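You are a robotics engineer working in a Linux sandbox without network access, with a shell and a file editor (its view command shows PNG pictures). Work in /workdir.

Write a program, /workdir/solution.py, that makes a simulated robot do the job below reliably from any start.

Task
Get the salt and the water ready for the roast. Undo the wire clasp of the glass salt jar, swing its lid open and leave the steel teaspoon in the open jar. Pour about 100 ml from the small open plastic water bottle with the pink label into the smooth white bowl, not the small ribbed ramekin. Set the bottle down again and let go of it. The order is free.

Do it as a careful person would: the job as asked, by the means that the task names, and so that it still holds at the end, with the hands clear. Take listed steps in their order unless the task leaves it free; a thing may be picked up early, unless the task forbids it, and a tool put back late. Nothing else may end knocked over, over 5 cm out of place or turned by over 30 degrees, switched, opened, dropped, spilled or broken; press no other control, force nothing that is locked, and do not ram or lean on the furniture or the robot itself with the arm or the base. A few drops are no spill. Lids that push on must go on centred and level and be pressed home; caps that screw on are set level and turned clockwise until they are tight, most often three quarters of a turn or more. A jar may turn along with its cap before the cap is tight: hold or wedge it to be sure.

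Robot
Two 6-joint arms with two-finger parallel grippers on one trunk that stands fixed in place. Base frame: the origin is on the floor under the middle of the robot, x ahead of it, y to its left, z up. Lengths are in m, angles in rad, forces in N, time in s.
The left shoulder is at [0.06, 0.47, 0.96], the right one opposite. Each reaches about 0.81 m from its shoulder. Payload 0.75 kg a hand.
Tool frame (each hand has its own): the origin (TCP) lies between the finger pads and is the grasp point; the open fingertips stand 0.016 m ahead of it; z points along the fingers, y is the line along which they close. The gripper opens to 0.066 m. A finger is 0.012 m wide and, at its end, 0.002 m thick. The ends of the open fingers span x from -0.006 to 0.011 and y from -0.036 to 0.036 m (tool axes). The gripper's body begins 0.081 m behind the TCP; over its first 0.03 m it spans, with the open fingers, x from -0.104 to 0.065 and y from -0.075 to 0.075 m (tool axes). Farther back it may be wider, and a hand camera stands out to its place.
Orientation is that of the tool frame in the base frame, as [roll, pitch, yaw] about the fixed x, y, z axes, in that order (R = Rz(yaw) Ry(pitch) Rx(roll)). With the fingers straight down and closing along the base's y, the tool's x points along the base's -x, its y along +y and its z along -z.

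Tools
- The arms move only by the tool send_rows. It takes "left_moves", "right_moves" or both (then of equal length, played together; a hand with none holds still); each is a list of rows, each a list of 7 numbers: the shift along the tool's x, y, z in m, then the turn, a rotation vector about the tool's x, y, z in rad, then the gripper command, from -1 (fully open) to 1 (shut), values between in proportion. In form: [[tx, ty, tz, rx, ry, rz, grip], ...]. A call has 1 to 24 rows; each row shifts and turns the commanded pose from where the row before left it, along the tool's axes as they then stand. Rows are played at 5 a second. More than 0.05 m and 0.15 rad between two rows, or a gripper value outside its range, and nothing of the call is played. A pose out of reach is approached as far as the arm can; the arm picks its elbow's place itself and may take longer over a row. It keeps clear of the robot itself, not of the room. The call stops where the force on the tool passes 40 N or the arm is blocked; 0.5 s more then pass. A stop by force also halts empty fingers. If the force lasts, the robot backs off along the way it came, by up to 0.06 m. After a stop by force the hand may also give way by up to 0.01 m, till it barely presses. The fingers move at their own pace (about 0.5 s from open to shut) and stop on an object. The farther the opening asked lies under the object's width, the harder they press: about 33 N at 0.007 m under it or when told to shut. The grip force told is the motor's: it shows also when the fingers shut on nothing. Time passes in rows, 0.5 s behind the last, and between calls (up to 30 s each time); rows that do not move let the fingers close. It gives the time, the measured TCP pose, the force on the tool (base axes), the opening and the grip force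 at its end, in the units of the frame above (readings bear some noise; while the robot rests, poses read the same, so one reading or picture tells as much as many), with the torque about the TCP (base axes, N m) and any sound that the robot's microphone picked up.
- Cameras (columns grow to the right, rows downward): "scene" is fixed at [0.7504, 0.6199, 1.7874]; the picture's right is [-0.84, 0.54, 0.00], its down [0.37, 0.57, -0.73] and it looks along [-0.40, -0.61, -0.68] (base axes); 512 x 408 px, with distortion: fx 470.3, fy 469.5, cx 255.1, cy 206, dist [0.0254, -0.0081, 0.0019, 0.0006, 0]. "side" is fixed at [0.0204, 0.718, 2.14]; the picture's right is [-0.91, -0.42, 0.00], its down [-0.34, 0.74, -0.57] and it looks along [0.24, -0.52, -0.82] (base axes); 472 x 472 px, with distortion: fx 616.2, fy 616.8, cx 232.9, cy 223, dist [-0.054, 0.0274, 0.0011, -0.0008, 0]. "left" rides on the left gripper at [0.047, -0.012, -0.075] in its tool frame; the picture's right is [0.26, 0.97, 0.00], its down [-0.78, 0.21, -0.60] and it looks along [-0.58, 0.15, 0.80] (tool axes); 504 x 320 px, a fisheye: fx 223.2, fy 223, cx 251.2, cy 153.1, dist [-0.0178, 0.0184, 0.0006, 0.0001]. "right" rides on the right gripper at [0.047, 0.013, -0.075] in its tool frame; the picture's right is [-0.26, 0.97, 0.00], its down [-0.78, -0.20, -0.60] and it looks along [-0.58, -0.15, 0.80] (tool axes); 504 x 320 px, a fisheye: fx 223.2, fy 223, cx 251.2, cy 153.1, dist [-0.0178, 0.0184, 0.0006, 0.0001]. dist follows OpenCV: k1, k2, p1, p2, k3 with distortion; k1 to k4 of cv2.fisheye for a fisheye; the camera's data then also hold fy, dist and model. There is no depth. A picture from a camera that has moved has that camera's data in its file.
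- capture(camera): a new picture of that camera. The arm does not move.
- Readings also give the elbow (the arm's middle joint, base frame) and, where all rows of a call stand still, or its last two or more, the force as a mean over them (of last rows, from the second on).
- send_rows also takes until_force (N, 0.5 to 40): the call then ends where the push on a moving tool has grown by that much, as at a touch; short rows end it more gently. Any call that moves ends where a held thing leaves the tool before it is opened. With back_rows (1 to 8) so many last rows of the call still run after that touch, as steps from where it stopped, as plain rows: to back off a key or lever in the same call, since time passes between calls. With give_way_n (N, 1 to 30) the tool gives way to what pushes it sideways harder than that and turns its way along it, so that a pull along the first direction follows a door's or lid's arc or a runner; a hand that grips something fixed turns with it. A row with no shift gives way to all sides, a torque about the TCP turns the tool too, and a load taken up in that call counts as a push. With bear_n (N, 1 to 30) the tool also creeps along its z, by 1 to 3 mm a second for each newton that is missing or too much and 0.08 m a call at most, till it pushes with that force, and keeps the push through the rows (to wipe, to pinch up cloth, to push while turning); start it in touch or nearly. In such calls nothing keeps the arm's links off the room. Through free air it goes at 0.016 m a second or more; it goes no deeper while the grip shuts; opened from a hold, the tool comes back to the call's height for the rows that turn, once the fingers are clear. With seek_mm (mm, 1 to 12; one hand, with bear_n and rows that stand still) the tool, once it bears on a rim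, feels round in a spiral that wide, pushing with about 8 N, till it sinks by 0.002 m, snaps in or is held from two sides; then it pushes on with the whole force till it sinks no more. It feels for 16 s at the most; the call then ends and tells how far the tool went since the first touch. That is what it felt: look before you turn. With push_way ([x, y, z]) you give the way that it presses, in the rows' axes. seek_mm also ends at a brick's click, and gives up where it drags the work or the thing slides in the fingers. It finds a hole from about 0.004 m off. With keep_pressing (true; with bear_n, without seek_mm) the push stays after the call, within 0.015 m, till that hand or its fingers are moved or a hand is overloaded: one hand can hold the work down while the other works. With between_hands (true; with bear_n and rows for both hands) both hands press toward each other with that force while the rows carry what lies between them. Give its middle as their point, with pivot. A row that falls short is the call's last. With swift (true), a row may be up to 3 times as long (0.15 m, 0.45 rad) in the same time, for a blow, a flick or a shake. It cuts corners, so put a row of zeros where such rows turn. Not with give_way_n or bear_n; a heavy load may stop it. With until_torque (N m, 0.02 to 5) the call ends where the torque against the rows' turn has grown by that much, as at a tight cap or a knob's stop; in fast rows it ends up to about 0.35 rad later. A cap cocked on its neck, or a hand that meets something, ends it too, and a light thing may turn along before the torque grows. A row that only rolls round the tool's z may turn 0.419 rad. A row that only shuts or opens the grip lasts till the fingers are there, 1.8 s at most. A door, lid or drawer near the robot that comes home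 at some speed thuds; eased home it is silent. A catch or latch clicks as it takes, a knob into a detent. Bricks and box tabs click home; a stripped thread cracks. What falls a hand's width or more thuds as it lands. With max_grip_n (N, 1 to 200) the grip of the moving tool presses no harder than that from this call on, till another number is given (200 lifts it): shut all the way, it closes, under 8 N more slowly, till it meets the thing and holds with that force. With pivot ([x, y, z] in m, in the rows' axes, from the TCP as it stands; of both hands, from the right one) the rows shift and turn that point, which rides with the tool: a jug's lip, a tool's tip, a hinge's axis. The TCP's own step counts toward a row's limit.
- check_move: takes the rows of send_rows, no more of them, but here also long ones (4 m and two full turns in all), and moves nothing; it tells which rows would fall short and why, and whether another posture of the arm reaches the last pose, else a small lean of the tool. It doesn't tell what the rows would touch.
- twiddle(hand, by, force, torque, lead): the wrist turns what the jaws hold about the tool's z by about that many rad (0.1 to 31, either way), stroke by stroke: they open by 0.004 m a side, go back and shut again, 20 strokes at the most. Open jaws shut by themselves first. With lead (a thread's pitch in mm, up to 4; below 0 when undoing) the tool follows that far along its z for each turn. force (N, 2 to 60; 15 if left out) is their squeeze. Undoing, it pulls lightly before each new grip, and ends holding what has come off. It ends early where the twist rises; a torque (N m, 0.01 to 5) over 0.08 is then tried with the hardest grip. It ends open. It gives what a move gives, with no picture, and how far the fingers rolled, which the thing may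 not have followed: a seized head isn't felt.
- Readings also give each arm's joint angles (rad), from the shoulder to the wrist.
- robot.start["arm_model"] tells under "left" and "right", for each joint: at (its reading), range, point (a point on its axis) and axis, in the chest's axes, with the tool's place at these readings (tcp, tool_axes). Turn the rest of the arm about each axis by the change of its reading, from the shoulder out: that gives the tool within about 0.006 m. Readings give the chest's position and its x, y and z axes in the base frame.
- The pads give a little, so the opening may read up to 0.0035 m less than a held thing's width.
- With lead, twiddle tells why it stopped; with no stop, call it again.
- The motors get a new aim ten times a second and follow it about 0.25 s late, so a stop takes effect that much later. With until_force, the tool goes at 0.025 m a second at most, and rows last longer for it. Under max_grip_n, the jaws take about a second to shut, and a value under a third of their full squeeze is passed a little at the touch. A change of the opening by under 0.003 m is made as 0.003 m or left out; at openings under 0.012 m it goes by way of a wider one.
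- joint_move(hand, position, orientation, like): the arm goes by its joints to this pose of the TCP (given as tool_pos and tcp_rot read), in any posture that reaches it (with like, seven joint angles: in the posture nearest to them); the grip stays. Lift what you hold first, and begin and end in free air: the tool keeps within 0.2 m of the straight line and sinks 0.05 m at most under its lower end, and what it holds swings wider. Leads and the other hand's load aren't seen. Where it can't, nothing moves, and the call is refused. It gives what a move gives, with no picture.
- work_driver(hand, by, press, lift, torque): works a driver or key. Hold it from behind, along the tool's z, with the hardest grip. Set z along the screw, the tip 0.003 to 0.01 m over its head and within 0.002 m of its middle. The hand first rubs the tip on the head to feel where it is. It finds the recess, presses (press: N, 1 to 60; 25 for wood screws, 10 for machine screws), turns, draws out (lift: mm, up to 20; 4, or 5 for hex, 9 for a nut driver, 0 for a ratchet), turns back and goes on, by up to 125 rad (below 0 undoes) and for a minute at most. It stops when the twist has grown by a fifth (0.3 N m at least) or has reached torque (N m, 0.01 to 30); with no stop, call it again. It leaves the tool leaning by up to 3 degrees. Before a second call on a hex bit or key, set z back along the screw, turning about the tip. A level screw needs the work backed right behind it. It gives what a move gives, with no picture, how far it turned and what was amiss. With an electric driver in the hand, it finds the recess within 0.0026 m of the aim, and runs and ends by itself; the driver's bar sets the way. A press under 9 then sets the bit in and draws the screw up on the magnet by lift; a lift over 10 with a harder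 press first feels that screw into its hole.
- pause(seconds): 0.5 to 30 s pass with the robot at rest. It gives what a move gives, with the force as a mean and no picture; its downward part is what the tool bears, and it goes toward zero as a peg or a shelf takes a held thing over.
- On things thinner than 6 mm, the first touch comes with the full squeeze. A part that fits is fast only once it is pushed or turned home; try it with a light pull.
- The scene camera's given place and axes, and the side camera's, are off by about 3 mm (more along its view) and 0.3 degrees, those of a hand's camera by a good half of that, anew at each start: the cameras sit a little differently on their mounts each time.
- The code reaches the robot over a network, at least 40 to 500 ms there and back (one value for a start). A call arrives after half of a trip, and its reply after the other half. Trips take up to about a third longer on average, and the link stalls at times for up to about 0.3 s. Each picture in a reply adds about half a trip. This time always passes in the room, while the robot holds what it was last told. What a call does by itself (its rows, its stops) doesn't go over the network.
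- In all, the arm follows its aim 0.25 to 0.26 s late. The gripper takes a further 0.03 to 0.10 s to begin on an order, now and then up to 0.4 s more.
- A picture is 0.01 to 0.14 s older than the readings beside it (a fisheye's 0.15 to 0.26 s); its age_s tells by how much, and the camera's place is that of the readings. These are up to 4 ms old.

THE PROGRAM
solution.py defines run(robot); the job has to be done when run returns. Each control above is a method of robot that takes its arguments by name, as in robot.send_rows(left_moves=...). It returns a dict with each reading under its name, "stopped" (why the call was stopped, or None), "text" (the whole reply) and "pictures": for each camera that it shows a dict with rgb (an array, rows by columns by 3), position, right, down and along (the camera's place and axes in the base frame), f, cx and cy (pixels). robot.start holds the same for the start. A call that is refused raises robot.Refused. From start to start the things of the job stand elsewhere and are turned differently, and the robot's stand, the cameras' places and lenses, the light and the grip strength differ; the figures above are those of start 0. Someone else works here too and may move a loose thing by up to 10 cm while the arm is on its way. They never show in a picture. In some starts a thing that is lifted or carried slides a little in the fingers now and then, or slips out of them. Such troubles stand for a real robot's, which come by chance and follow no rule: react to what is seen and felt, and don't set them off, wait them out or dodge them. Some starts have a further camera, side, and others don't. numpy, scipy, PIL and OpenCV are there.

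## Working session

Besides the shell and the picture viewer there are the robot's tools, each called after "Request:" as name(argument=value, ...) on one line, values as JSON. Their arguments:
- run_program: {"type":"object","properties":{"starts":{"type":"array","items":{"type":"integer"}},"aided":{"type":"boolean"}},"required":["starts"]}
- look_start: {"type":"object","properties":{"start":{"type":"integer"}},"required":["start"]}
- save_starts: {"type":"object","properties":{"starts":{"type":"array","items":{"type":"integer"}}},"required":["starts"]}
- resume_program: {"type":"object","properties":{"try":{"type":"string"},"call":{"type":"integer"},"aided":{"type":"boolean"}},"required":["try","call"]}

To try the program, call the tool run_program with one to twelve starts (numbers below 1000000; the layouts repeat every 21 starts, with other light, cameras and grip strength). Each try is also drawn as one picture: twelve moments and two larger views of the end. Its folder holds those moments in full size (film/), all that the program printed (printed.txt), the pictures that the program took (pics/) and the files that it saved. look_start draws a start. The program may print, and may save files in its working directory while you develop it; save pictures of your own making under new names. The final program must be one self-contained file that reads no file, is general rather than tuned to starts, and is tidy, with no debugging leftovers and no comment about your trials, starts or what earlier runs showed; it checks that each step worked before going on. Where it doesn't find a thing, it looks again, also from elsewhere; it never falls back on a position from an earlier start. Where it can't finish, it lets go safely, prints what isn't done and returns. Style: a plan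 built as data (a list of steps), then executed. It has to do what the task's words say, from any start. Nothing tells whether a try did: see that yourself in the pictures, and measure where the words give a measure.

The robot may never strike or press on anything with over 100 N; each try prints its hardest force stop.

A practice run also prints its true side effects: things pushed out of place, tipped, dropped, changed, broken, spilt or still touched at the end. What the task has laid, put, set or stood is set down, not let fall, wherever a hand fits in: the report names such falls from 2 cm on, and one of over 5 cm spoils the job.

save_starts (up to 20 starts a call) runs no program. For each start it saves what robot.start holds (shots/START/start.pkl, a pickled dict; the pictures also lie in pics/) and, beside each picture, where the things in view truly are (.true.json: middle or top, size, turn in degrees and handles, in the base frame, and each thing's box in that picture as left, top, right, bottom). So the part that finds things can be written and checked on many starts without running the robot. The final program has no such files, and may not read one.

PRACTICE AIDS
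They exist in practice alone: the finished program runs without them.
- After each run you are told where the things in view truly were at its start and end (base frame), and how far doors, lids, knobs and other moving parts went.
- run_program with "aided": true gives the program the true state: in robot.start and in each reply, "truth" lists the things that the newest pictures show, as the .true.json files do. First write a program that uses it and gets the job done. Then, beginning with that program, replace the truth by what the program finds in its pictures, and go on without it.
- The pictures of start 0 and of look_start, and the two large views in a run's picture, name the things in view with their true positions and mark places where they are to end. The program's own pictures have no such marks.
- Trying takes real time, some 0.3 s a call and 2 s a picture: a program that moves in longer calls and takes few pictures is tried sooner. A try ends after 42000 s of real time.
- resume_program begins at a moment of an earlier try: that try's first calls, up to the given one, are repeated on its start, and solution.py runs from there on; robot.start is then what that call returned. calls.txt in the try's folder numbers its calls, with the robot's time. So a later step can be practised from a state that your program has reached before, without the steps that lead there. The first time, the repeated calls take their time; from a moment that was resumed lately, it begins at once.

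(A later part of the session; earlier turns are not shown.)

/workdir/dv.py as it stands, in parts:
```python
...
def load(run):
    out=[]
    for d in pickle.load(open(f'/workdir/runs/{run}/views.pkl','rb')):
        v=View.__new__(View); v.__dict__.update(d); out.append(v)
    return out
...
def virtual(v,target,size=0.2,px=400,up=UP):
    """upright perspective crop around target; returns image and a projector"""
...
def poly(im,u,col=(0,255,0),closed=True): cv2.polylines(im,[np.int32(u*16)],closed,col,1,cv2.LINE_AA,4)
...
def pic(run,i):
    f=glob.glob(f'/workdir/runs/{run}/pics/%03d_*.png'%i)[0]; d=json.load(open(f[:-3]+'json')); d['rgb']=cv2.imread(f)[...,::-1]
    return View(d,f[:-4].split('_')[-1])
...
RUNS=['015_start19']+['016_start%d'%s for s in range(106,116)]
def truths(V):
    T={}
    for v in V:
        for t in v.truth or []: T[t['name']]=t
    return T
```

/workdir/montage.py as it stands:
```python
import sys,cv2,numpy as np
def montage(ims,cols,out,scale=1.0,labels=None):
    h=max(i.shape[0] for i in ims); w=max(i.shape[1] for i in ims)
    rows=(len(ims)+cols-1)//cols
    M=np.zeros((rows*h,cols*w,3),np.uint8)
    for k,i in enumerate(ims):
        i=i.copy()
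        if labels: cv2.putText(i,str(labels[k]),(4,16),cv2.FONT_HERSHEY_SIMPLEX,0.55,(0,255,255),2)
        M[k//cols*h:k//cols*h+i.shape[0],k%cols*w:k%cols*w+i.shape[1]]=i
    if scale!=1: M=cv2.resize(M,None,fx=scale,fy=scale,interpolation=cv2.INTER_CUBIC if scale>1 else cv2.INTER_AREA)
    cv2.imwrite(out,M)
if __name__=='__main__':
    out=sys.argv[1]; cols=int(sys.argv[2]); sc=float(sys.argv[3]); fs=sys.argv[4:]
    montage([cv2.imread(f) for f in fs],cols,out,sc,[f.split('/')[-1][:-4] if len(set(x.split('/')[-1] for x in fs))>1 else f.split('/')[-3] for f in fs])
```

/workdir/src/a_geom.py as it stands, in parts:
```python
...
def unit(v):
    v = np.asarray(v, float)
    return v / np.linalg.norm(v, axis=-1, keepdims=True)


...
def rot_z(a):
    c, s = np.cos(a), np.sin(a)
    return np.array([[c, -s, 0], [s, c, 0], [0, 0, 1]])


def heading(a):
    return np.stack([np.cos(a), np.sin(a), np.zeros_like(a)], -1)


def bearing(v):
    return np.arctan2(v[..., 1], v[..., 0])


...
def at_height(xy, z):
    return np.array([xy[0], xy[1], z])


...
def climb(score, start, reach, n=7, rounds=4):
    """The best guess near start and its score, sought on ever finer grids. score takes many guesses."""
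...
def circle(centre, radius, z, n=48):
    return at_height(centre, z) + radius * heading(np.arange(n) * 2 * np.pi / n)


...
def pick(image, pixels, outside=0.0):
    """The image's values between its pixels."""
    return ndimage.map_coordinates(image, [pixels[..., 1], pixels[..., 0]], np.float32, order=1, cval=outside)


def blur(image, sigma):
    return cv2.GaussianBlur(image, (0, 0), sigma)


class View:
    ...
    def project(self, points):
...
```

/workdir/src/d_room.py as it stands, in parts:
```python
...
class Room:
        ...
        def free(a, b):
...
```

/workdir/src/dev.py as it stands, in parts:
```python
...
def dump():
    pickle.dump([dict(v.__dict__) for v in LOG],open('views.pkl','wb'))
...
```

View /workdir/v/b.png

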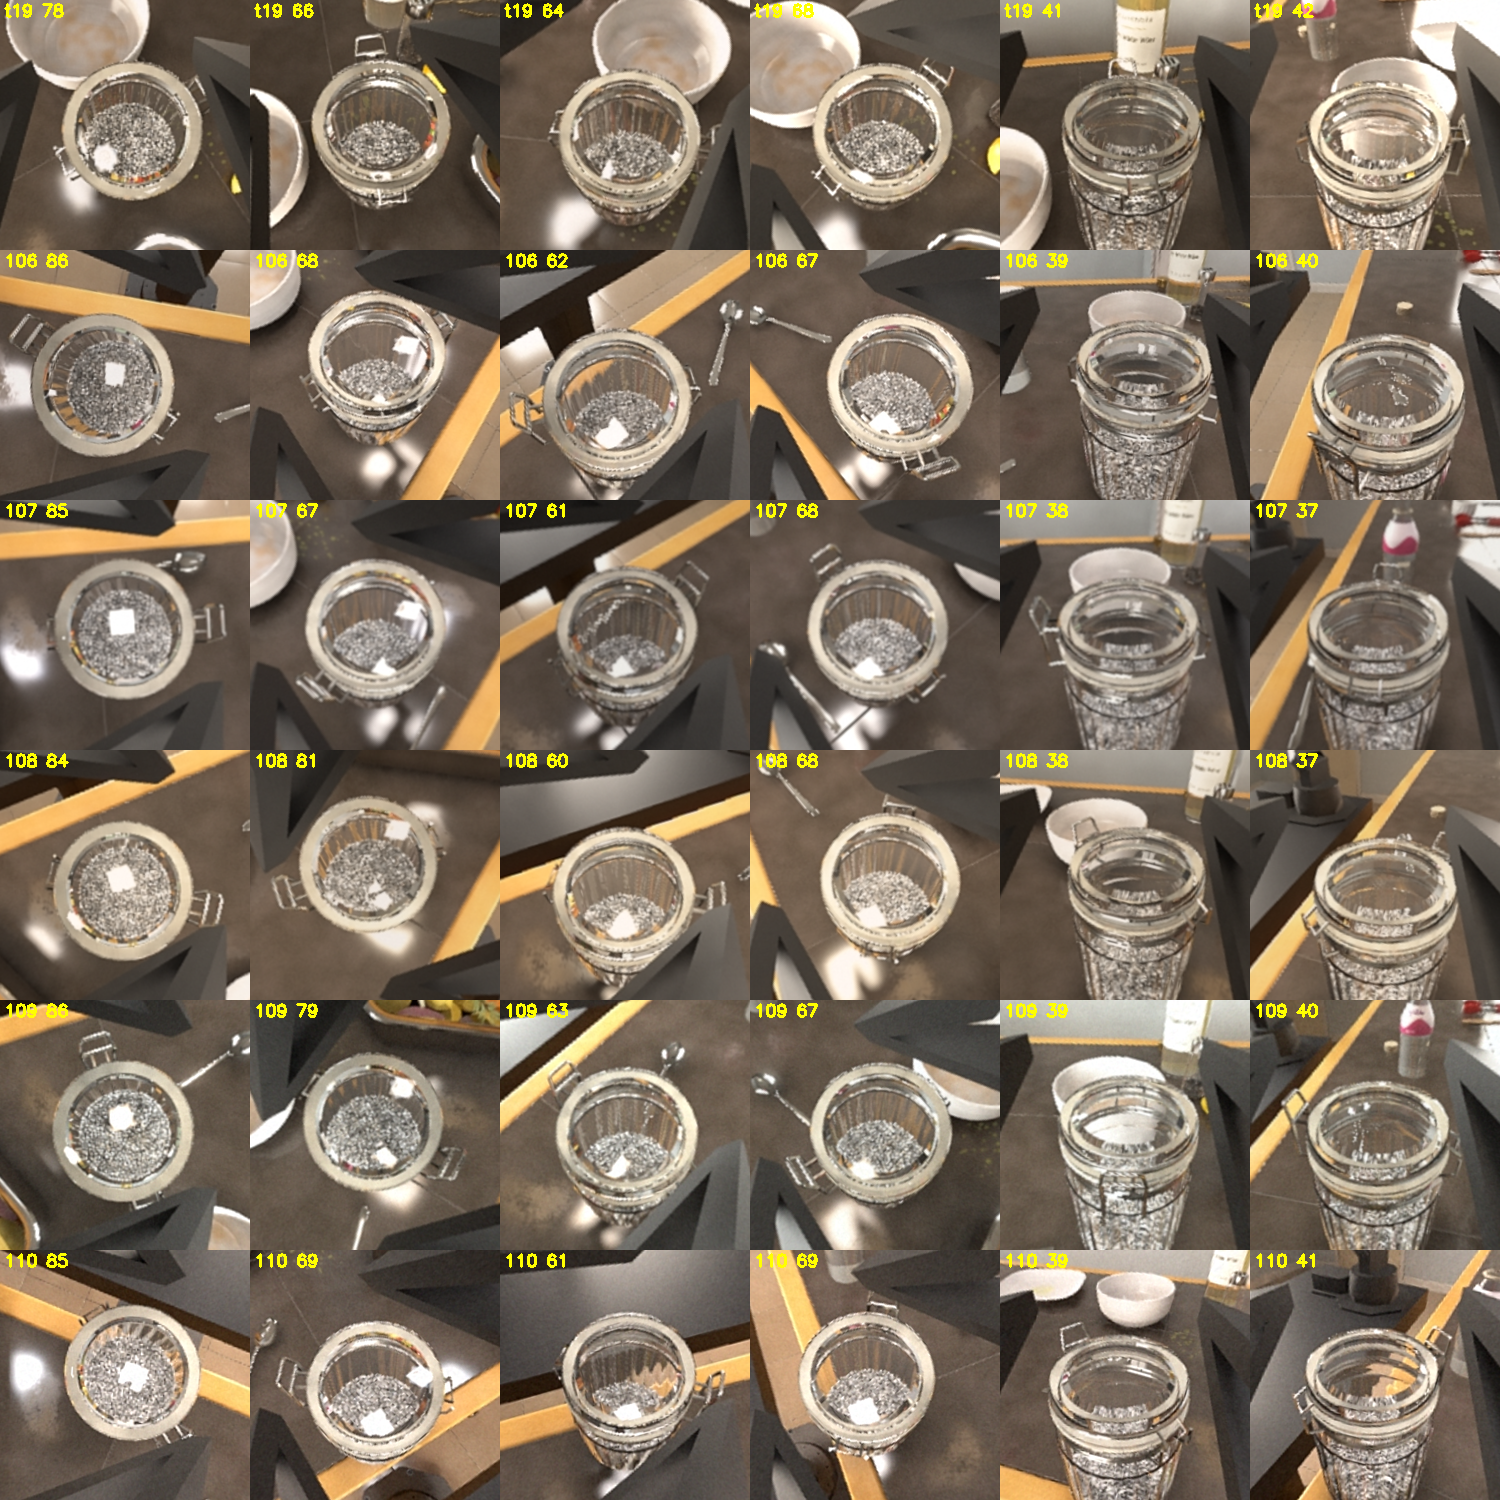

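```bash
cd /workdir; cat > t13.py <<'E'
from dv import *
import time
def steps(view,bright,dark,soft=0.15):
    a,b=view.project(bright),view.project(dark)
    d=pick(view.shade,a)-pick(view.shade,b)
    return d/(np.abs(d)+soft)*(pick(view.free,a)*pick(view.free,b)>.9)
def ring_score(views,c,r0=.0355,r1=.0435,w=.0008,dz=0):
    o=np.zeros(2)
    br=np.vstack([circle(o,r0+w,0),circle(o,r1-w,dz)]); dk=np.vstack([circle(o,r0-w,0),circle(o,r1+w,dz)])
    return np.mean([steps(v,c[:,None]+br,c[:,None]+dk).mean(1) for v in views],0)
if __name__=='__main__':
  D=[]
  for run in RUNS:
    V=load(run); T=truths(V); W=[v for v in V if v.tag=='salt jar']; c0=at_height(T['salt jar']['centre'],1.04)
    t=time.time()
    c,s=climb(lambda c:ring_score(W[:4],c,w=.002),c0,[.024,.024,.016],9,2)
    c,s=climb(lambda c:ring_score(W[:4],c),c,[.003]*3,5,4)
    print(run[-3:],W[0].name,((c-c0)*1e3).round(1),'%.2f %.1fs'%(s,time.time()-t))
    for v in W:
        c1,s1=climb(lambda c:ring_score([v],c),c,[.003]*3,7,3); d=(c1-c)@v.axes*1e3
        print('     el %2d'%np.degrees(np.arcsin(unit(v.p-c)[2])),((c1-c)*1e3).round(1),'%.2f %.2f'%(s1,ring_score([v],c[None])[0]),end='')
    print()
    D.append((W,c))
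  pickle.dump([c for _,c in D],open('v/jarc.pkl','wb'))
  # radial profile at several heights
  ims=[]
  for dz in(-.004,-.002,0,.002,.004):
    rr=np.arange(.028,.056,.0002); 
    prof=[]
    for W,c in D:
        for v in W[:4]:
            P=c+[0,0,dz]+rr[None,:,None]*heading(np.arange(48)*np.pi/24+bearing(v.p-c))[:,None]
            s=pick(v.shade,v.project(P)); prof.append(s-np.median(s[:,50:65]))
    ims.append(cv2.resize(np.uint8(np.clip(np.median(prof,0)*150+200,0,255)),None,fx=2,fy=6,interpolation=0))
  cv2.imwrite('v/a.png',np.hstack(ims))
E
python3 t13.py
```

```text
t19 right [ 1.9 -4.9  0.1] 0.39 0.2s
     el 78 [-0.4 -1.3  3.1] 0.52 0.47     el 64 [-2.2  1.1  2.6] 0.47 0.38     el 64 [ 1.1 -3.2  2.8] 0.43 0.36     el 67 [-1.6 -0.8 -1.1] 0.46 0.36     el 37 [-3.8  0.7 -1. ] 0.40 0.18     el 41 [ 0.6 -4.2 -1. ] 0.44 0.23
106 right [  7.9 -13.9   3.3] 0.33 0.2s
     el 84 [1.  2.  2.6] 0.40 0.35     el 61 [-0.4 -0.3  0.2] 0.39 0.37     el 65 [ 2.  -0.8  1.3] 0.37 0.32     el 66 [-1.7 -1.6  4.3] 0.42 0.30     el 34 [-0.1  0.6 -3.8] 0.30 0.20     el 40 [ 1.2 -2.   1.6] 0.34 0.26
107 right [ 1.3 -0.9  1.9] 0.43 0.2s
     el 85 [1.7 0.  3.3] 0.55 0.42     el 65 [-0.9  0.4  0.3] 0.47 0.41     el 59 [ 0.7  0.4 -0.4] 0.41 0.36     el 67 [-0.2 -0.2  1. ] 0.54 0.53     el 35 [ 1.  -1.2 -1.4] 0.32 0.23     el 34 [ 1.9 -4.3 -1.1] 0.33 0.22
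108 right [ 8.1 -4.9 -0.5] 0.40 0.2s
     el 87 [ 0.9 -0.1  3.8] 0.49 0.44     el 77 [-0.3  1.3  3.6] 0.41 0.31     el 61 [ 3.  -1.   1.9] 0.44 0.37     el 66 [-1.4 -2.   3.2] 0.51 0.48     el 34 [-4.3 -2.6 -1.7] 0.32 0.19     el 36 [-0.9  0.9 -2.3] 0.42 0.23
109 right [ 1.9 -2.2  0.8] 0.42 0.2s
     el 86 [0.2 0.2 2.2] 0.53 0.51     el 78 [-1.   2.8  4.3] 0.41 0.31     el 62 [ 3.3 -1.8  3.8] 0.49 0.46     el 66 [-0.8 -1.9  2.7] 0.45 0.38     el 36 [-3.7  0.   0.1] 0.35 0.21     el 37 [-1.4  1.2 -1.7] 0.42 0.35
110 right [-4.9  4.1 -3.4] 0.45 0.2s
     el 83 [2.  0.2 4.2] 0.59 0.50     el 70 [-1.3 -0.2  3.2] 0.50 0.37     el 58 [0.  0.  0.1] 0.52 0.52     el 67 [ 0.2 -0.8  0.6] 0.45 0.41     el 38 [-2.9 -2.4 -0.9] 0.48 0.26     el 38 [ 2.6 -4.  -0.4] 0.45 0.37
111 right [-0.6 -3.   1.2] 0.38 0.2s
     el 84 [1.6 0.3 3.9] 0.51 0.39     el 75 [-0.1  0.6 -0.2] 0.30 0.27     el 61 [ 0.2 -0.7  0. ] 0.47 0.45     el 68 [-1.  -1.3  2.2] 0.50 0.42     el 36 [-4.3 -1.3  0.1] 0.34 0.20     el 37 [-0.6 -0.3  0.1] 0.45 0.43
112 right [-1.7  0.9 -1.6] 0.38 0.2s
     el 84 [ 2.3 -0.4  2.4] 0.60 0.41     el 66 [0.2 3.4 2. ] 0.51 0.27     el 62 [-1.6 -0.2 -1.6] 0.40 0.39     el 66 [-1.2 -2.4  3.9] 0.51 0.45     el 37 [-2.   2.2 -1.6] 0.45 0.12     el 38 [-2.   2.  -1.2] 0.42 0.39
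113 left [-11.8 -11.2  -3.8] 0.40 0.2s
     el 79 [ 0.9 -1.   1.8] 0.49 0.37     el 54 [1.1 0.4 1.3] 0.54 0.50     el 74 [-1.2  0.1  3.8] 0.54 0.41     el 57 [-0.6  2.6  0. ] 0.54 0.30     el 44 [2.9 4.3 2.8] 0.55 0.39     el 39 [-3.3  2.4  1.1] 0.46 0.25
114 left [ -5.1 -11.2  -3.2] 0.45 0.2s
     el 79 [2.1 1.7 4.2] 0.63 0.40     el 58 [0.8 0.4 1.1] 0.50 0.47     el 72 [-0.4 -1.9  0.3] 0.55 0.40     el 58 [0.  0.6 0.4] 0.55 0.53     el 46 [1.7 4.  3.2] 0.56 0.42     el 38 [-3.6  0.6 -0.6] 0.41 0.28
115 left [7.7 6.8 1.3] 0.38 0.2s
     el 87 [ 0.3 -1.   4.3] 0.56 0.44     el 60 [2.8 2.8 3.3] 0.52 0.36     el 76 [-2.2 -1.6 -0.2] 0.52 0.29     el 66 [-1.   0.7  1.8] 0.44 0.42     el 52 [-0.1  1.3 -0.1] 0.48 0.41     el 34 [-0.7  1.4 -2.6] 0.25 0.05
```

View /workdir/v/a.png

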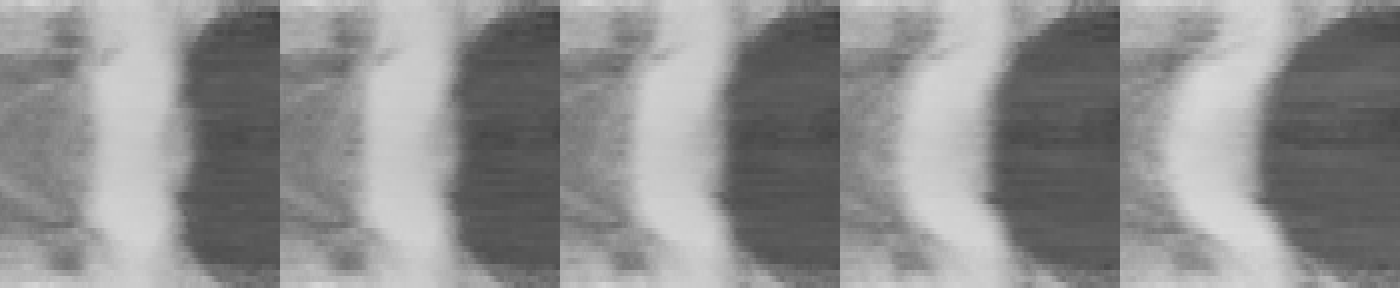

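```bash
cd /workdir; cat > t14.py <<'E'
from t13 import *
C=pickle.load(open('v/jarc.pkl','rb')); D=[]
for run,c in zip(RUNS,C):
    V=load(run); T=truths(V); D.append(([v for v in V if v.tag=='salt jar'],c,at_height(T['salt jar']['centre'],1.04)))
for r0,r1,dz in [(.0355,.0435,0),(.0365,.0445,0),(.037,.045,0),(.0375,.0455,0),(.038,.046,0),(.037,.046,0),(.037,.046,-.002),(.037,.047,-.004),(.0365,.0455,-.002),(.0375,.045,0),(.0365,.045,0)]:
    S=[];Z=[];E=[]
    for W,c,c0 in D:
        c,s=climb(lambda c:ring_score(W,c,r0,r1,dz=dz),c-[0,0,.002],[.003,.003,.005],5,5); S.append(s); Z.append(c[2])
        for v in W[:4]:
            c1,s1=climb(lambda c:ring_score([v],c,r0,r1,dz=dz),c,[.002]*3,5,4); E.append((c1-c)@unit(v.p-c))
    print(r0,r1,dz,'score %.3f z %.4f  depth bias %.1f sd %.1f'%(np.mean(S),np.mean(Z),np.mean(E)*1e3,np.std(E)*1e3))
E
python3 t14.py
```

```text
0.0355 0.0435 0 score 0.363 z 1.0397  depth bias 1.8 sd 1.6
0.0365 0.0445 0 score 0.376 z 1.0372  depth bias 1.1 sd 1.8
0.037 0.045 0 score 0.389 z 1.0364  depth bias 0.2 sd 1.9
0.0375 0.0455 0 score 0.382 z 1.0359  depth bias -1.0 sd 1.8
0.038 0.046 0 score 0.349 z 1.0350  depth bias -2.0 sd 1.5
0.037 0.046 0 score 0.350 z 1.0359  depth bias -1.2 sd 2.0
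0.037 0.046 -0.002 score 0.356 z 1.0367  depth bias -0.2 sd 1.7
0.037 0.047 -0.004 score 0.341 z 1.0368  depth bias -0.9 sd 1.6
0.0365 0.0455 -0.002 score 0.350 z 1.0376  depth bias 0.4 sd 1.9
0.0375 0.045 0 score 0.392 z 1.0362  depth bias -0.7 sd 1.7
0.0365 0.045 0 score 0.373 z 1.0364  depth bias 0.3 sd 2.2
```

```bash
cd /workdir; cat > t15.py <<'E'
from t13 import *
C=pickle.load(open('v/jarc.pkl','rb')); D=[]
def wiry(v):
    k=cv2.getStructuringElement(cv2.MORPH_ELLIPSE,(7,7)); s=blur(v.shade,.6)
    w=cv2.morphologyEx(s,cv2.MORPH_TOPHAT,k); return w/(w+.25)
r,t,z=np.arange(.04,.075,.0005),np.arange(-.022,.0221,.0005),np.arange(-.045,.03,.0005)
G=np.stack(np.meshgrid(r,t,z,indexing='ij'),-1)
out=[]
for sg in(1,-1):
  acc=0;n=0
  for run,c in zip(RUNS,C):
    V=load(run); T=truths(V); W=[v for v in V if v.tag=='salt jar']
    c,s=climb(lambda c:ring_score(W,c,.037,.045),c-[0,0,.003],[.003,.003,.005],5,5)
    a=np.radians(T['salt jar']['yaw']-90); A=rot_z(a+(np.pi if sg<0 else 0))
    for v in W:
        P=c+G@A.T; u=v.project(P)
        # hidden behind the jar?
        d=v.p-P; d2=d[...,:2]; tt=np.clip(((c[:2]-P[...,:2])*d2).sum(-1)/(d2**2).sum(-1),0,1); top=np.clip((c[2]-P[...,2])/d[...,2],0,1)
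        Q=P+d*np.minimum(tt,top)[...,None]; vis=np.linalg.norm(Q[...,:2]-c[:2],axis=-1)>.048
        vis=(vis|(P[...,2]>c[2]))*(pick(v.free,u)>.9)
        acc=acc+pick(wiry(v),u)*vis; n=n+vis
  M=acc/np.maximum(n,25)
  for ax in(0,1,2):
    im=M.max(ax); im=im.T[::-1] if ax<2 else im
    im=cv2.resize(np.uint8(np.clip(im*500,0,255)),None,fx=5,fy=5,interpolation=cv2.INTER_CUBIC); out.append(cv2.cvtColor(im,8))
  np.save('v/clasp%d.npy'%sg,M)
  if sg>0:
    for zz in np.arange(-.036,.02,.003):
        k=np.argmin(abs(z-zz)); m=M[:,:,k]; i,j=np.unravel_index(m[:,:44].argmax(),m[:,:44].shape); i2,j2=np.unravel_index(m[:,45:].argmax(),m[:,45:].shape); i3=m[:,38:51].mean(1).argmax()
        print('z %.0f  r %.1f t %.1f %.2f | r %.1f t %.1f %.2f | mid r %.1f %.2f'%(zz*1e3,r[i]*1e3,t[j]*1e3,m[i,j],r[i2]*1e3,t[j2+45]*1e3,m[i2,j2+45],r[i3]*1e3,m[i3,38:51].mean()))
montage([out[i] for i in(0,1,3,4)],4,'v/a.png',.8,['clasp t-z','r-z','hinge t-z','r-z'])
E
python3 t15.py
```

```text
z -36  r 55.0 t -11.0 0.29 | r 56.5 t 9.0 0.28 | mid r 56.5 0.24
z -33  r 57.5 t -5.0 0.29 | r 55.5 t 10.0 0.30 | mid r 65.0 0.27
z -30  r 64.0 t -1.5 0.32 | r 54.5 t 10.0 0.34 | mid r 64.0 0.30
z -27  r 55.0 t -11.5 0.33 | r 63.5 t 1.0 0.33 | mid r 63.5 0.31
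z -24  r 63.0 t -1.5 0.34 | r 59.5 t 5.0 0.34 | mid r 63.0 0.32
z -21  r 62.5 t -1.0 0.36 | r 60.0 t 5.5 0.35 | mid r 62.0 0.32
z -18  r 61.0 t -2.0 0.37 | r 59.0 t 6.5 0.38 | mid r 61.0 0.32
z -15  r 60.5 t -4.5 0.34 | r 59.0 t 5.5 0.39 | mid r 62.0 0.31
z -12  r 62.0 t -1.5 0.37 | r 58.5 t 5.0 0.37 | mid r 62.0 0.33
z -9  r 57.5 t -2.5 0.43 | r 51.0 t 6.0 0.41 | mid r 57.5 0.40
z -6  r 56.5 t -6.5 0.48 | r 57.0 t 1.5 0.46 | mid r 57.0 0.45
z -3  r 56.0 t -1.0 0.52 | r 56.0 t 2.5 0.50 | mid r 56.0 0.50
z 0  r 54.5 t -1.5 0.44 | r 54.0 t 0.5 0.43 | mid r 54.5 0.42
z 3  r 52.5 t -6.5 0.38 | r 61.5 t 9.0 0.40 | mid r 52.5 0.32
z 6  r 61.5 t -4.5 0.42 | r 60.5 t 8.0 0.41 | mid r 61.5 0.39
z 9  r 60.0 t -4.0 0.54 | r 60.0 t 1.0 0.49 | mid r 60.0 0.50
z 12  r 58.5 t -1.0 0.49 | r 58.5 t 0.5 0.45 | mid r 58.5 0.46
z 15  r 57.5 t -3.0 0.37 | r 57.0 t 2.5 0.34 | mid r 57.0 0.35
z 18  r 55.5 t -3.0 0.29 | r 55.5 t 1.0 0.29 | mid r 55.0 0.28
```

View /workdir/v/a.png

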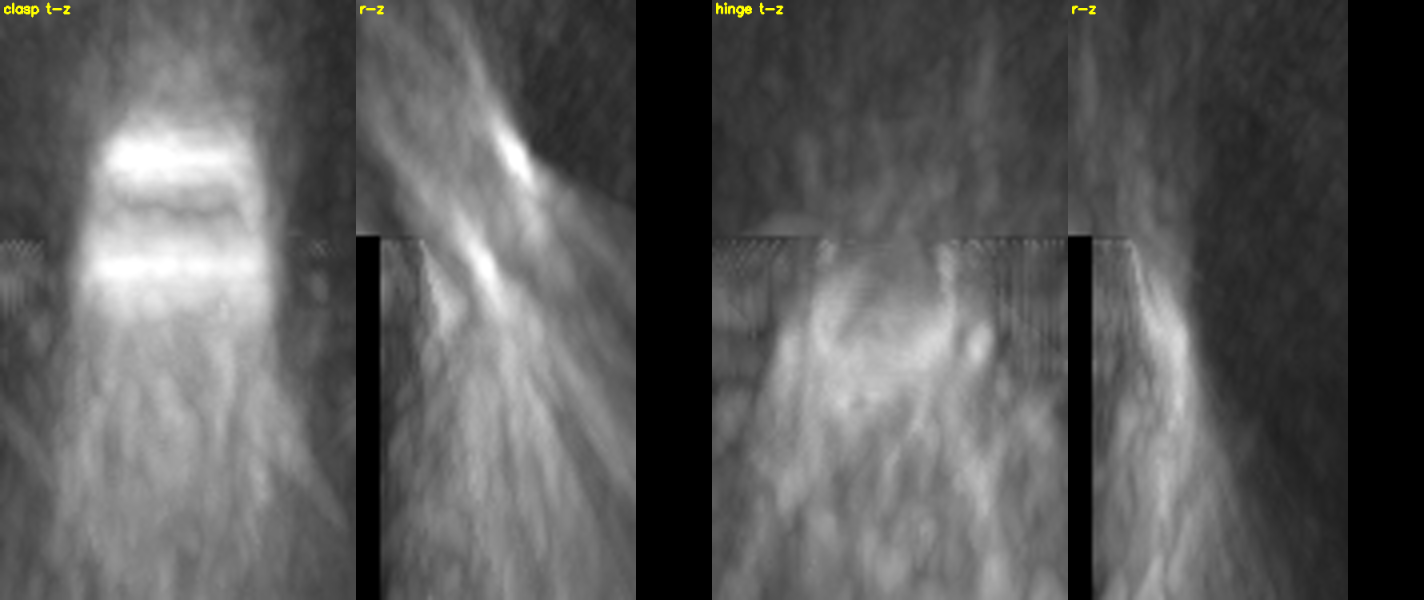

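```bash
cd /workdir; ls runs/*/views.pkl | head -12; cat runs/007_start0/solution.py | sed -n '/^def run/,$p'; cat runs/007_start0/printed.txt | cut -c1-220 | tail -30; cat runs/011_start0/solution.py | sed -n '/^def run/,$p'
```

```text
runs/005_start0/views.pkl
runs/006_start0/views.pkl
runs/007_start0/views.pkl
runs/008_start0/views.pkl
runs/009_start0/views.pkl
runs/010_start0/views.pkl
runs/011_start0/views.pkl
runs/012_start0/views.pkl
runs/013_start14/views.pkl
runs/015_start19/views.pkl
runs/016_start106/views.pkl
runs/016_start107/views.pkl
def run(robot):
    R=Arm(robot,'right'); R.offset=np.radians([0,0.14,0.05,2.5,-2.55,-0.19])
    T={t['name']:t for t in robot.start['truth']}
    jar=np.array(T['salt jar']['centre'])+[.005,.006,0]; ca=bearing(np.array(T['wire clasp']['handles'][0])-T['salt jar']['centre'])
    o=heading(ca)
    Q=tilted(ca+np.pi,0,np.pi/2)
    def st(tag):
        p=R.pose()[0]; print(tag,'r %.4f z %.4f'%((p-jar)@o,p[2]-.016),'F',R.read('contact_force'),'gap',R.read('finger_gap'),R.read('grasp_force'),jarstate(R.reply),R.reply['stopped'],snd(R.reply))
    R.swing(posture_near('right',at_height(jar+o*.054,1.10),Q,R.joints()))
    R.set_grip(SHUT)
    R.move(at_height(jar+o*.054,1.058+.016),Q); st('above')
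    for z in np.arange(1.054,1.029,-.004):
        R.follow([(at_height(jar+o*.054,z+.016),Q)]); st('down %.3f'%z)
    snap(R,'right');snap(R,'scene');snap(R,'side')
    for g in (.006,.012,.018,.024,.032,.04,.05):
        R.grip=opening(g); R.follow([(at_height(jar+o*(.054+g/2),z+.016),Q)],rest=3); st('open %.3f'%g); snap(R,'right')
    R.follow([(at_height(jar+o*(.054+g/2),1.10),Q)]); st('up'); snap(R,'scene');snap(R,'right')
    dump()
above r 0.0537 z 1.0570 F [12.2, 14.4, 7.6] gap 0.0 25.9 jar ([0.381, -0.154, 0.954], -86.0, 0) clasp 0.0 lid -0.0 None []
down 1.054 r 0.0536 z 1.0553 F [14.0, 14.5, 8.3] gap 0.0 25.4 jar ([0.381, -0.154, 0.954], -86.0, 0) clasp 0.0 lid -0.0 None []
down 1.050 r 0.0544 z 1.0510 F [14.0, 15.8, 9.0] gap 0.0 25.8 jar ([0.381, -0.154, 0.954], -86.0, 0) clasp 0.0 lid -0.0 None []
down 1.046 r 0.0539 z 1.0474 F [13.6, 14.2, 7.8] gap 0.0 25.9 jar ([0.381, -0.154, 0.954], -86.0, 0) clasp 0.0 lid -0.0 None []
down 1.042 r 0.0542 z 1.0423 F [13.8, 14.9, 7.8] gap 0.0 26.2 jar ([0.381, -0.154, 0.954], -86.0, 0) clasp 0.0 lid -0.0 None []
down 1.038 r 0.0542 z 1.0390 F [12.9, 13.6, 7.2] gap 0.0 26.3 jar ([0.381, -0.154, 0.954], -86.0, 0) clasp 0.0 lid -0.0 None []
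down 1.034 r 0.0543 z 1.0360 F [12.9, 16.6, 8.7] gap 0.0 25.3 jar ([0.381, -0.154, 0.954], -86.0, 0) clasp 0.0 lid -0.0 None []
down 1.030 r 0.0535 z 1.0342 F [13.1, 15.6, 10.8] gap 0.0 25.6 jar ([0.381, -0.154, 0.954], -86.0, 0) clasp 0.0 lid -0.0 None []
open 0.006 r 0.0568 z 1.0322 F [10.6, 11.1, 5.2] gap 0.0059 0.0 jar ([0.381, -0.154, 0.954], -86.0, 0) clasp 21.1 lid -0.0 None []
open 0.012 r 0.0602 z 1.0310 F [12.3, 13.2, 5.6] gap 0.0121 0.2 jar ([0.381, -0.154, 0.954], -87.0, 0) clasp 21.1 lid -0.0 None []
open 0.018 r 0.0625 z 1.0306 F [13.1, 15.1, 6.1] gap 0.018 0.1 jar ([0.381, -0.154, 0.954], -87.0, 0) clasp 36.7 lid -0.0 None []
open 0.024 r 0.0648 z 1.0306 F [14.0, 14.6, 5.5] gap 0.0239 0.1 jar ([0.381, -0.153, 0.954], -88.0, 0) clasp 36.7 lid -0.0 None []
open 0.032 r 0.0702 z 1.0314 F [8.0, 7.4, 0.6] gap 0.032 0.1 jar ([0.381, -0.153, 0.954], -88.0, 0) clasp 72.6 lid -0.0 None []
open 0.040 r 0.0735 z 1.0310 F [11.8, 14.8, 6.9] gap 0.04 0.0 jar ([0.381, -0.153, 0.954], -88.0, 0) clasp 72.6 lid -0.0 None []
open 0.050 r 0.0790 z 1.0314 F [13.0, 14.9, 6.8] gap 0.05 0.0 jar ([0.382, -0.152, 0.954], -89.0, 0) clasp 72.6 lid -0.0 None []
up r 0.0803 z 1.0882 F [-9.1, -11.1, -8.9] gap 0.05 0.0 jar ([0.382, -0.152, 0.954], -89.0, 0) clasp 72.6 lid -0.0 None []
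def run(robot):
    R=Arm(robot,'right'); R.offset=np.radians([0,0.14,0.05,2.5,-2.55,-0.19]); R.grip=SHUT
    jar=np.array([0.382, -0.152, 0.954])+[.005,.005,0]; ca=np.radians(-89-90)
    o=heading(ca); t=np.cross(UP,o)
    Q=R.pose()[1]
    def tip(r,z,tt=0): return (at_height(jar+o*r+t*tt,z)-Q[:,2]*.016,Q)
    R.move(*tip(.09,1.05)); 
    R.follow([tip(.095,1.02),tip(.095,1.0),tip(.093,.985),tip(.1,1.0),tip(.1,1.08)])
    G=.04; R.set_grip(opening(G))
    Q=tilted(ca+np.pi,np.radians(75),np.pi/2)
    s=-np.sign(Q[2,1]); F=np.array([.004,s*G/2,.016])
    def tip(r,z,tt=0): return (at_height(jar+o*r+t*tt,z)-Q@F,Q)
    def st(tag):
        p,A=R.pose(); p=p+A@F; print(tag,'r %.4f t %.4f z %.4f'%((p-jar)@o,(p-jar)@t,p[2]),jarstate(R.reply),R.reply['stopped'] or '',snd(R.reply) or '')
    R.swing(posture_near('right',*tip(.09,1.06),R.joints()))
    R.move(*tip(.07,1.015)); st('pre'); print('gap',R.read('finger_gap'));snap(R,'right')
    for r in (.062,.060,.058,.056,.054,.052,.050,.048,.046,.044):
        R.move(*tip(r,1.015),within=.0006); st('under')
        R.move(*tip(r,1.036),within=.001); st('   up')
        R.move(*tip(r+.002,1.015),within=.002)
    snap(R,'right');dump()
```

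```bash
cd /workdir; cat > t16.py <<'E'
from t13 import *
ims=[]
for run in('005_start0','006_start0','007_start0','011_start0','012_start0'):
  try: V=load(run)
  except Exception as e: print(run,e); continue
  W=[v for v in V if v.name=='right']
  c0=np.array([.386,-.148,1.036])
  for k,v in enumerate(W):
    if np.linalg.norm(v.p-c0)>.25: continue
    v.free[:]=1 if run>'006' else v.free
    c,s=climb(lambda c:ring_score([v],c,.037,.045,w=.0015),c0,[.008,.008,.008],9,2)
    c,s=climb(lambda c:ring_score([v],c,.037,.045),c,[.002,.002,.002],5,4)
    print(run,k,v.p,c,'%.2f'%s)
    if run[:3] in('007','011') and len(ims)<9:
        im=np.ascontiguousarray(v.rgb[...,::-1]); poly(im,v.project(circle(c,.037,c[2])));poly(im,v.project(circle(c,.045,c[2]))); ims.append(im)
montage(ims,3,'v/a.png')
E
python3 t16.py
```

```text
005_start0 2 [ 0.3618 -0.2172  1.2295] [ 0.3819 -0.1524  1.0437] 0.16
005_start0 8 [ 0.3327 -0.1445  1.1965] [ 0.3836 -0.1467  1.04  ] 0.49
005_start0 9 [ 0.302  -0.1468  1.1574] [ 0.3864 -0.1486  1.033 ] 0.37
005_start0 10 [ 0.2603 -0.1495  1.1375] [ 0.383  -0.1471  1.0363] 0.39
005_start0 11 [ 0.2287 -0.151   1.0801] [ 0.3858 -0.1492  1.0411] 0.15
005_start0 12 [ 0.2949 -0.2538  1.1374] [ 0.3882 -0.141   1.0345] 0.34
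005_start0 13 [ 0.2819 -0.2746  1.1003] [ 0.3783 -0.1459  1.0295] 0.20
005_start0 14 [ 0.347  -0.2913  1.1317] [ 0.3846 -0.1377  1.0317] 0.21
005_start0 15 [ 0.3028 -0.0489  1.1381] [ 0.3835 -0.145   1.037 ] 0.43
006_start0 0 [ 0.3555 -0.102   1.1417] [ 0.3855 -0.1451  1.0368] 0.28
007_start0 0 [ 0.3406 -0.1048  1.127 ] [ 0.3864 -0.1485  1.0319] 0.31
007_start0 1 [ 0.3381 -0.1049  1.1243] [ 0.3849 -0.1465  1.0344] 0.31
007_start0 2 [ 0.335  -0.1046  1.1229] [ 0.3845 -0.1464  1.0345] 0.28
007_start0 3 [ 0.3324 -0.1047  1.1225] [ 0.3887 -0.1465  1.0308] 0.27
007_start0 4 [ 0.3293 -0.1044  1.1223] [ 0.3878 -0.1465  1.0316] 0.31
007_start0 5 [ 0.3245 -0.1052  1.1232] [ 0.3873 -0.1461  1.0321] 0.28
007_start0 6 [ 0.3219 -0.1061  1.1228] [ 0.3873 -0.1461  1.0325] 0.30
007_start0 7 [ 0.3158 -0.1056  1.1233] [ 0.3887 -0.1446  1.0314] 0.30
007_start0 8 [ 0.3142 -0.1074  1.1805] [ 0.388  -0.1447  1.0316] 0.29
011_start0 0 [ 0.2358 -0.106   1.0705] [ 0.3831 -0.1436  1.0292] 0.19
011_start0 1 [ 0.2594 -0.1061  1.0702] [ 0.3945 -0.1461  1.0383] 0.17
012_start0 0 [ 0.3102 -0.104   1.178 ] [ 0.3815 -0.1412  1.0429] 0.17
012_start0 1 [ 0.3602 -0.2091  1.1809] [ 0.3923 -0.1435  1.047 ] 0.14
012_start0 2 [ 0.4814 -0.208   1.1957] [ 0.3765 -0.149   1.032 ] 0.17
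012_start0 3 [ 0.5836 -0.2054  1.1303] [ 0.39   -0.1484  1.0319] 0.15
```

View /workdir/v/a.png

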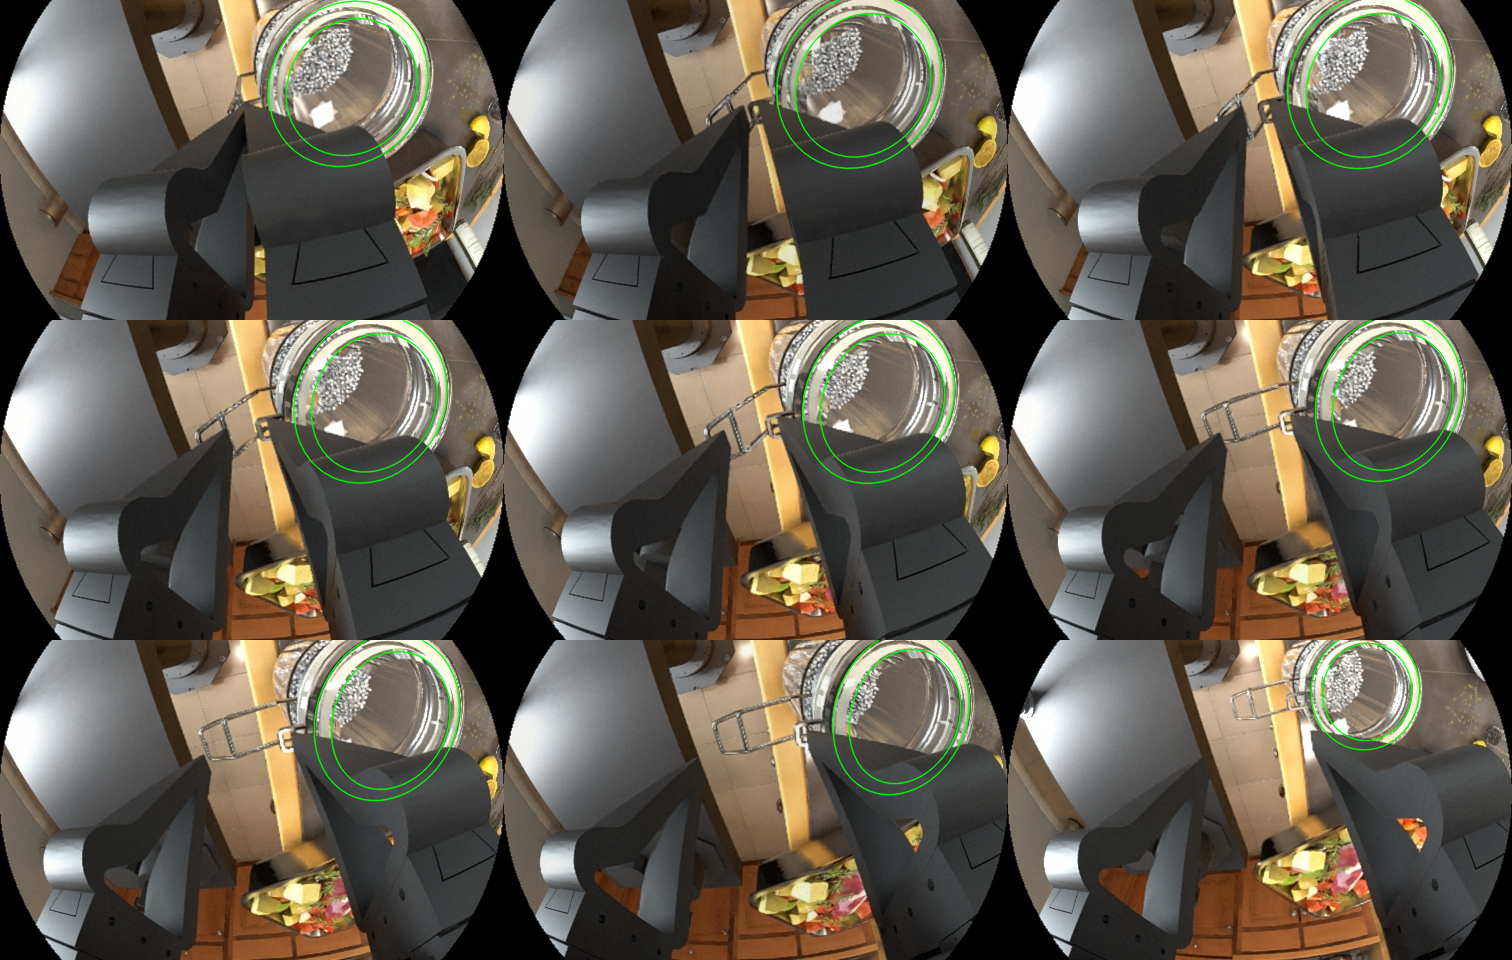

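```bash
cd /workdir
python3 - <<'E'
from dv import *
ims=[];lab=[]
for run in RUNS[:9]:
    V=load(run); T=truths(V)
    c=at_height(T['water bottle']['centre'],.975)
    for v in V:
        if v.tag=='water bottle':
            im,pr=virtual(v,c,0.2,330); ims.append(im[:,65:-65]); lab.append(run[-3:]+' %d'%np.degrees(np.arcsin(unit(v.p-c)[2])))
montage(ims,8,'v/b.png',1,lab)
montage([pic('014_start14',i).rgb[...,::-1] for i in(45,48,62,69,147,151)],3,'v/a.png',1,[45,48,62,69,147,151])
E
```

```text
(no output)
```

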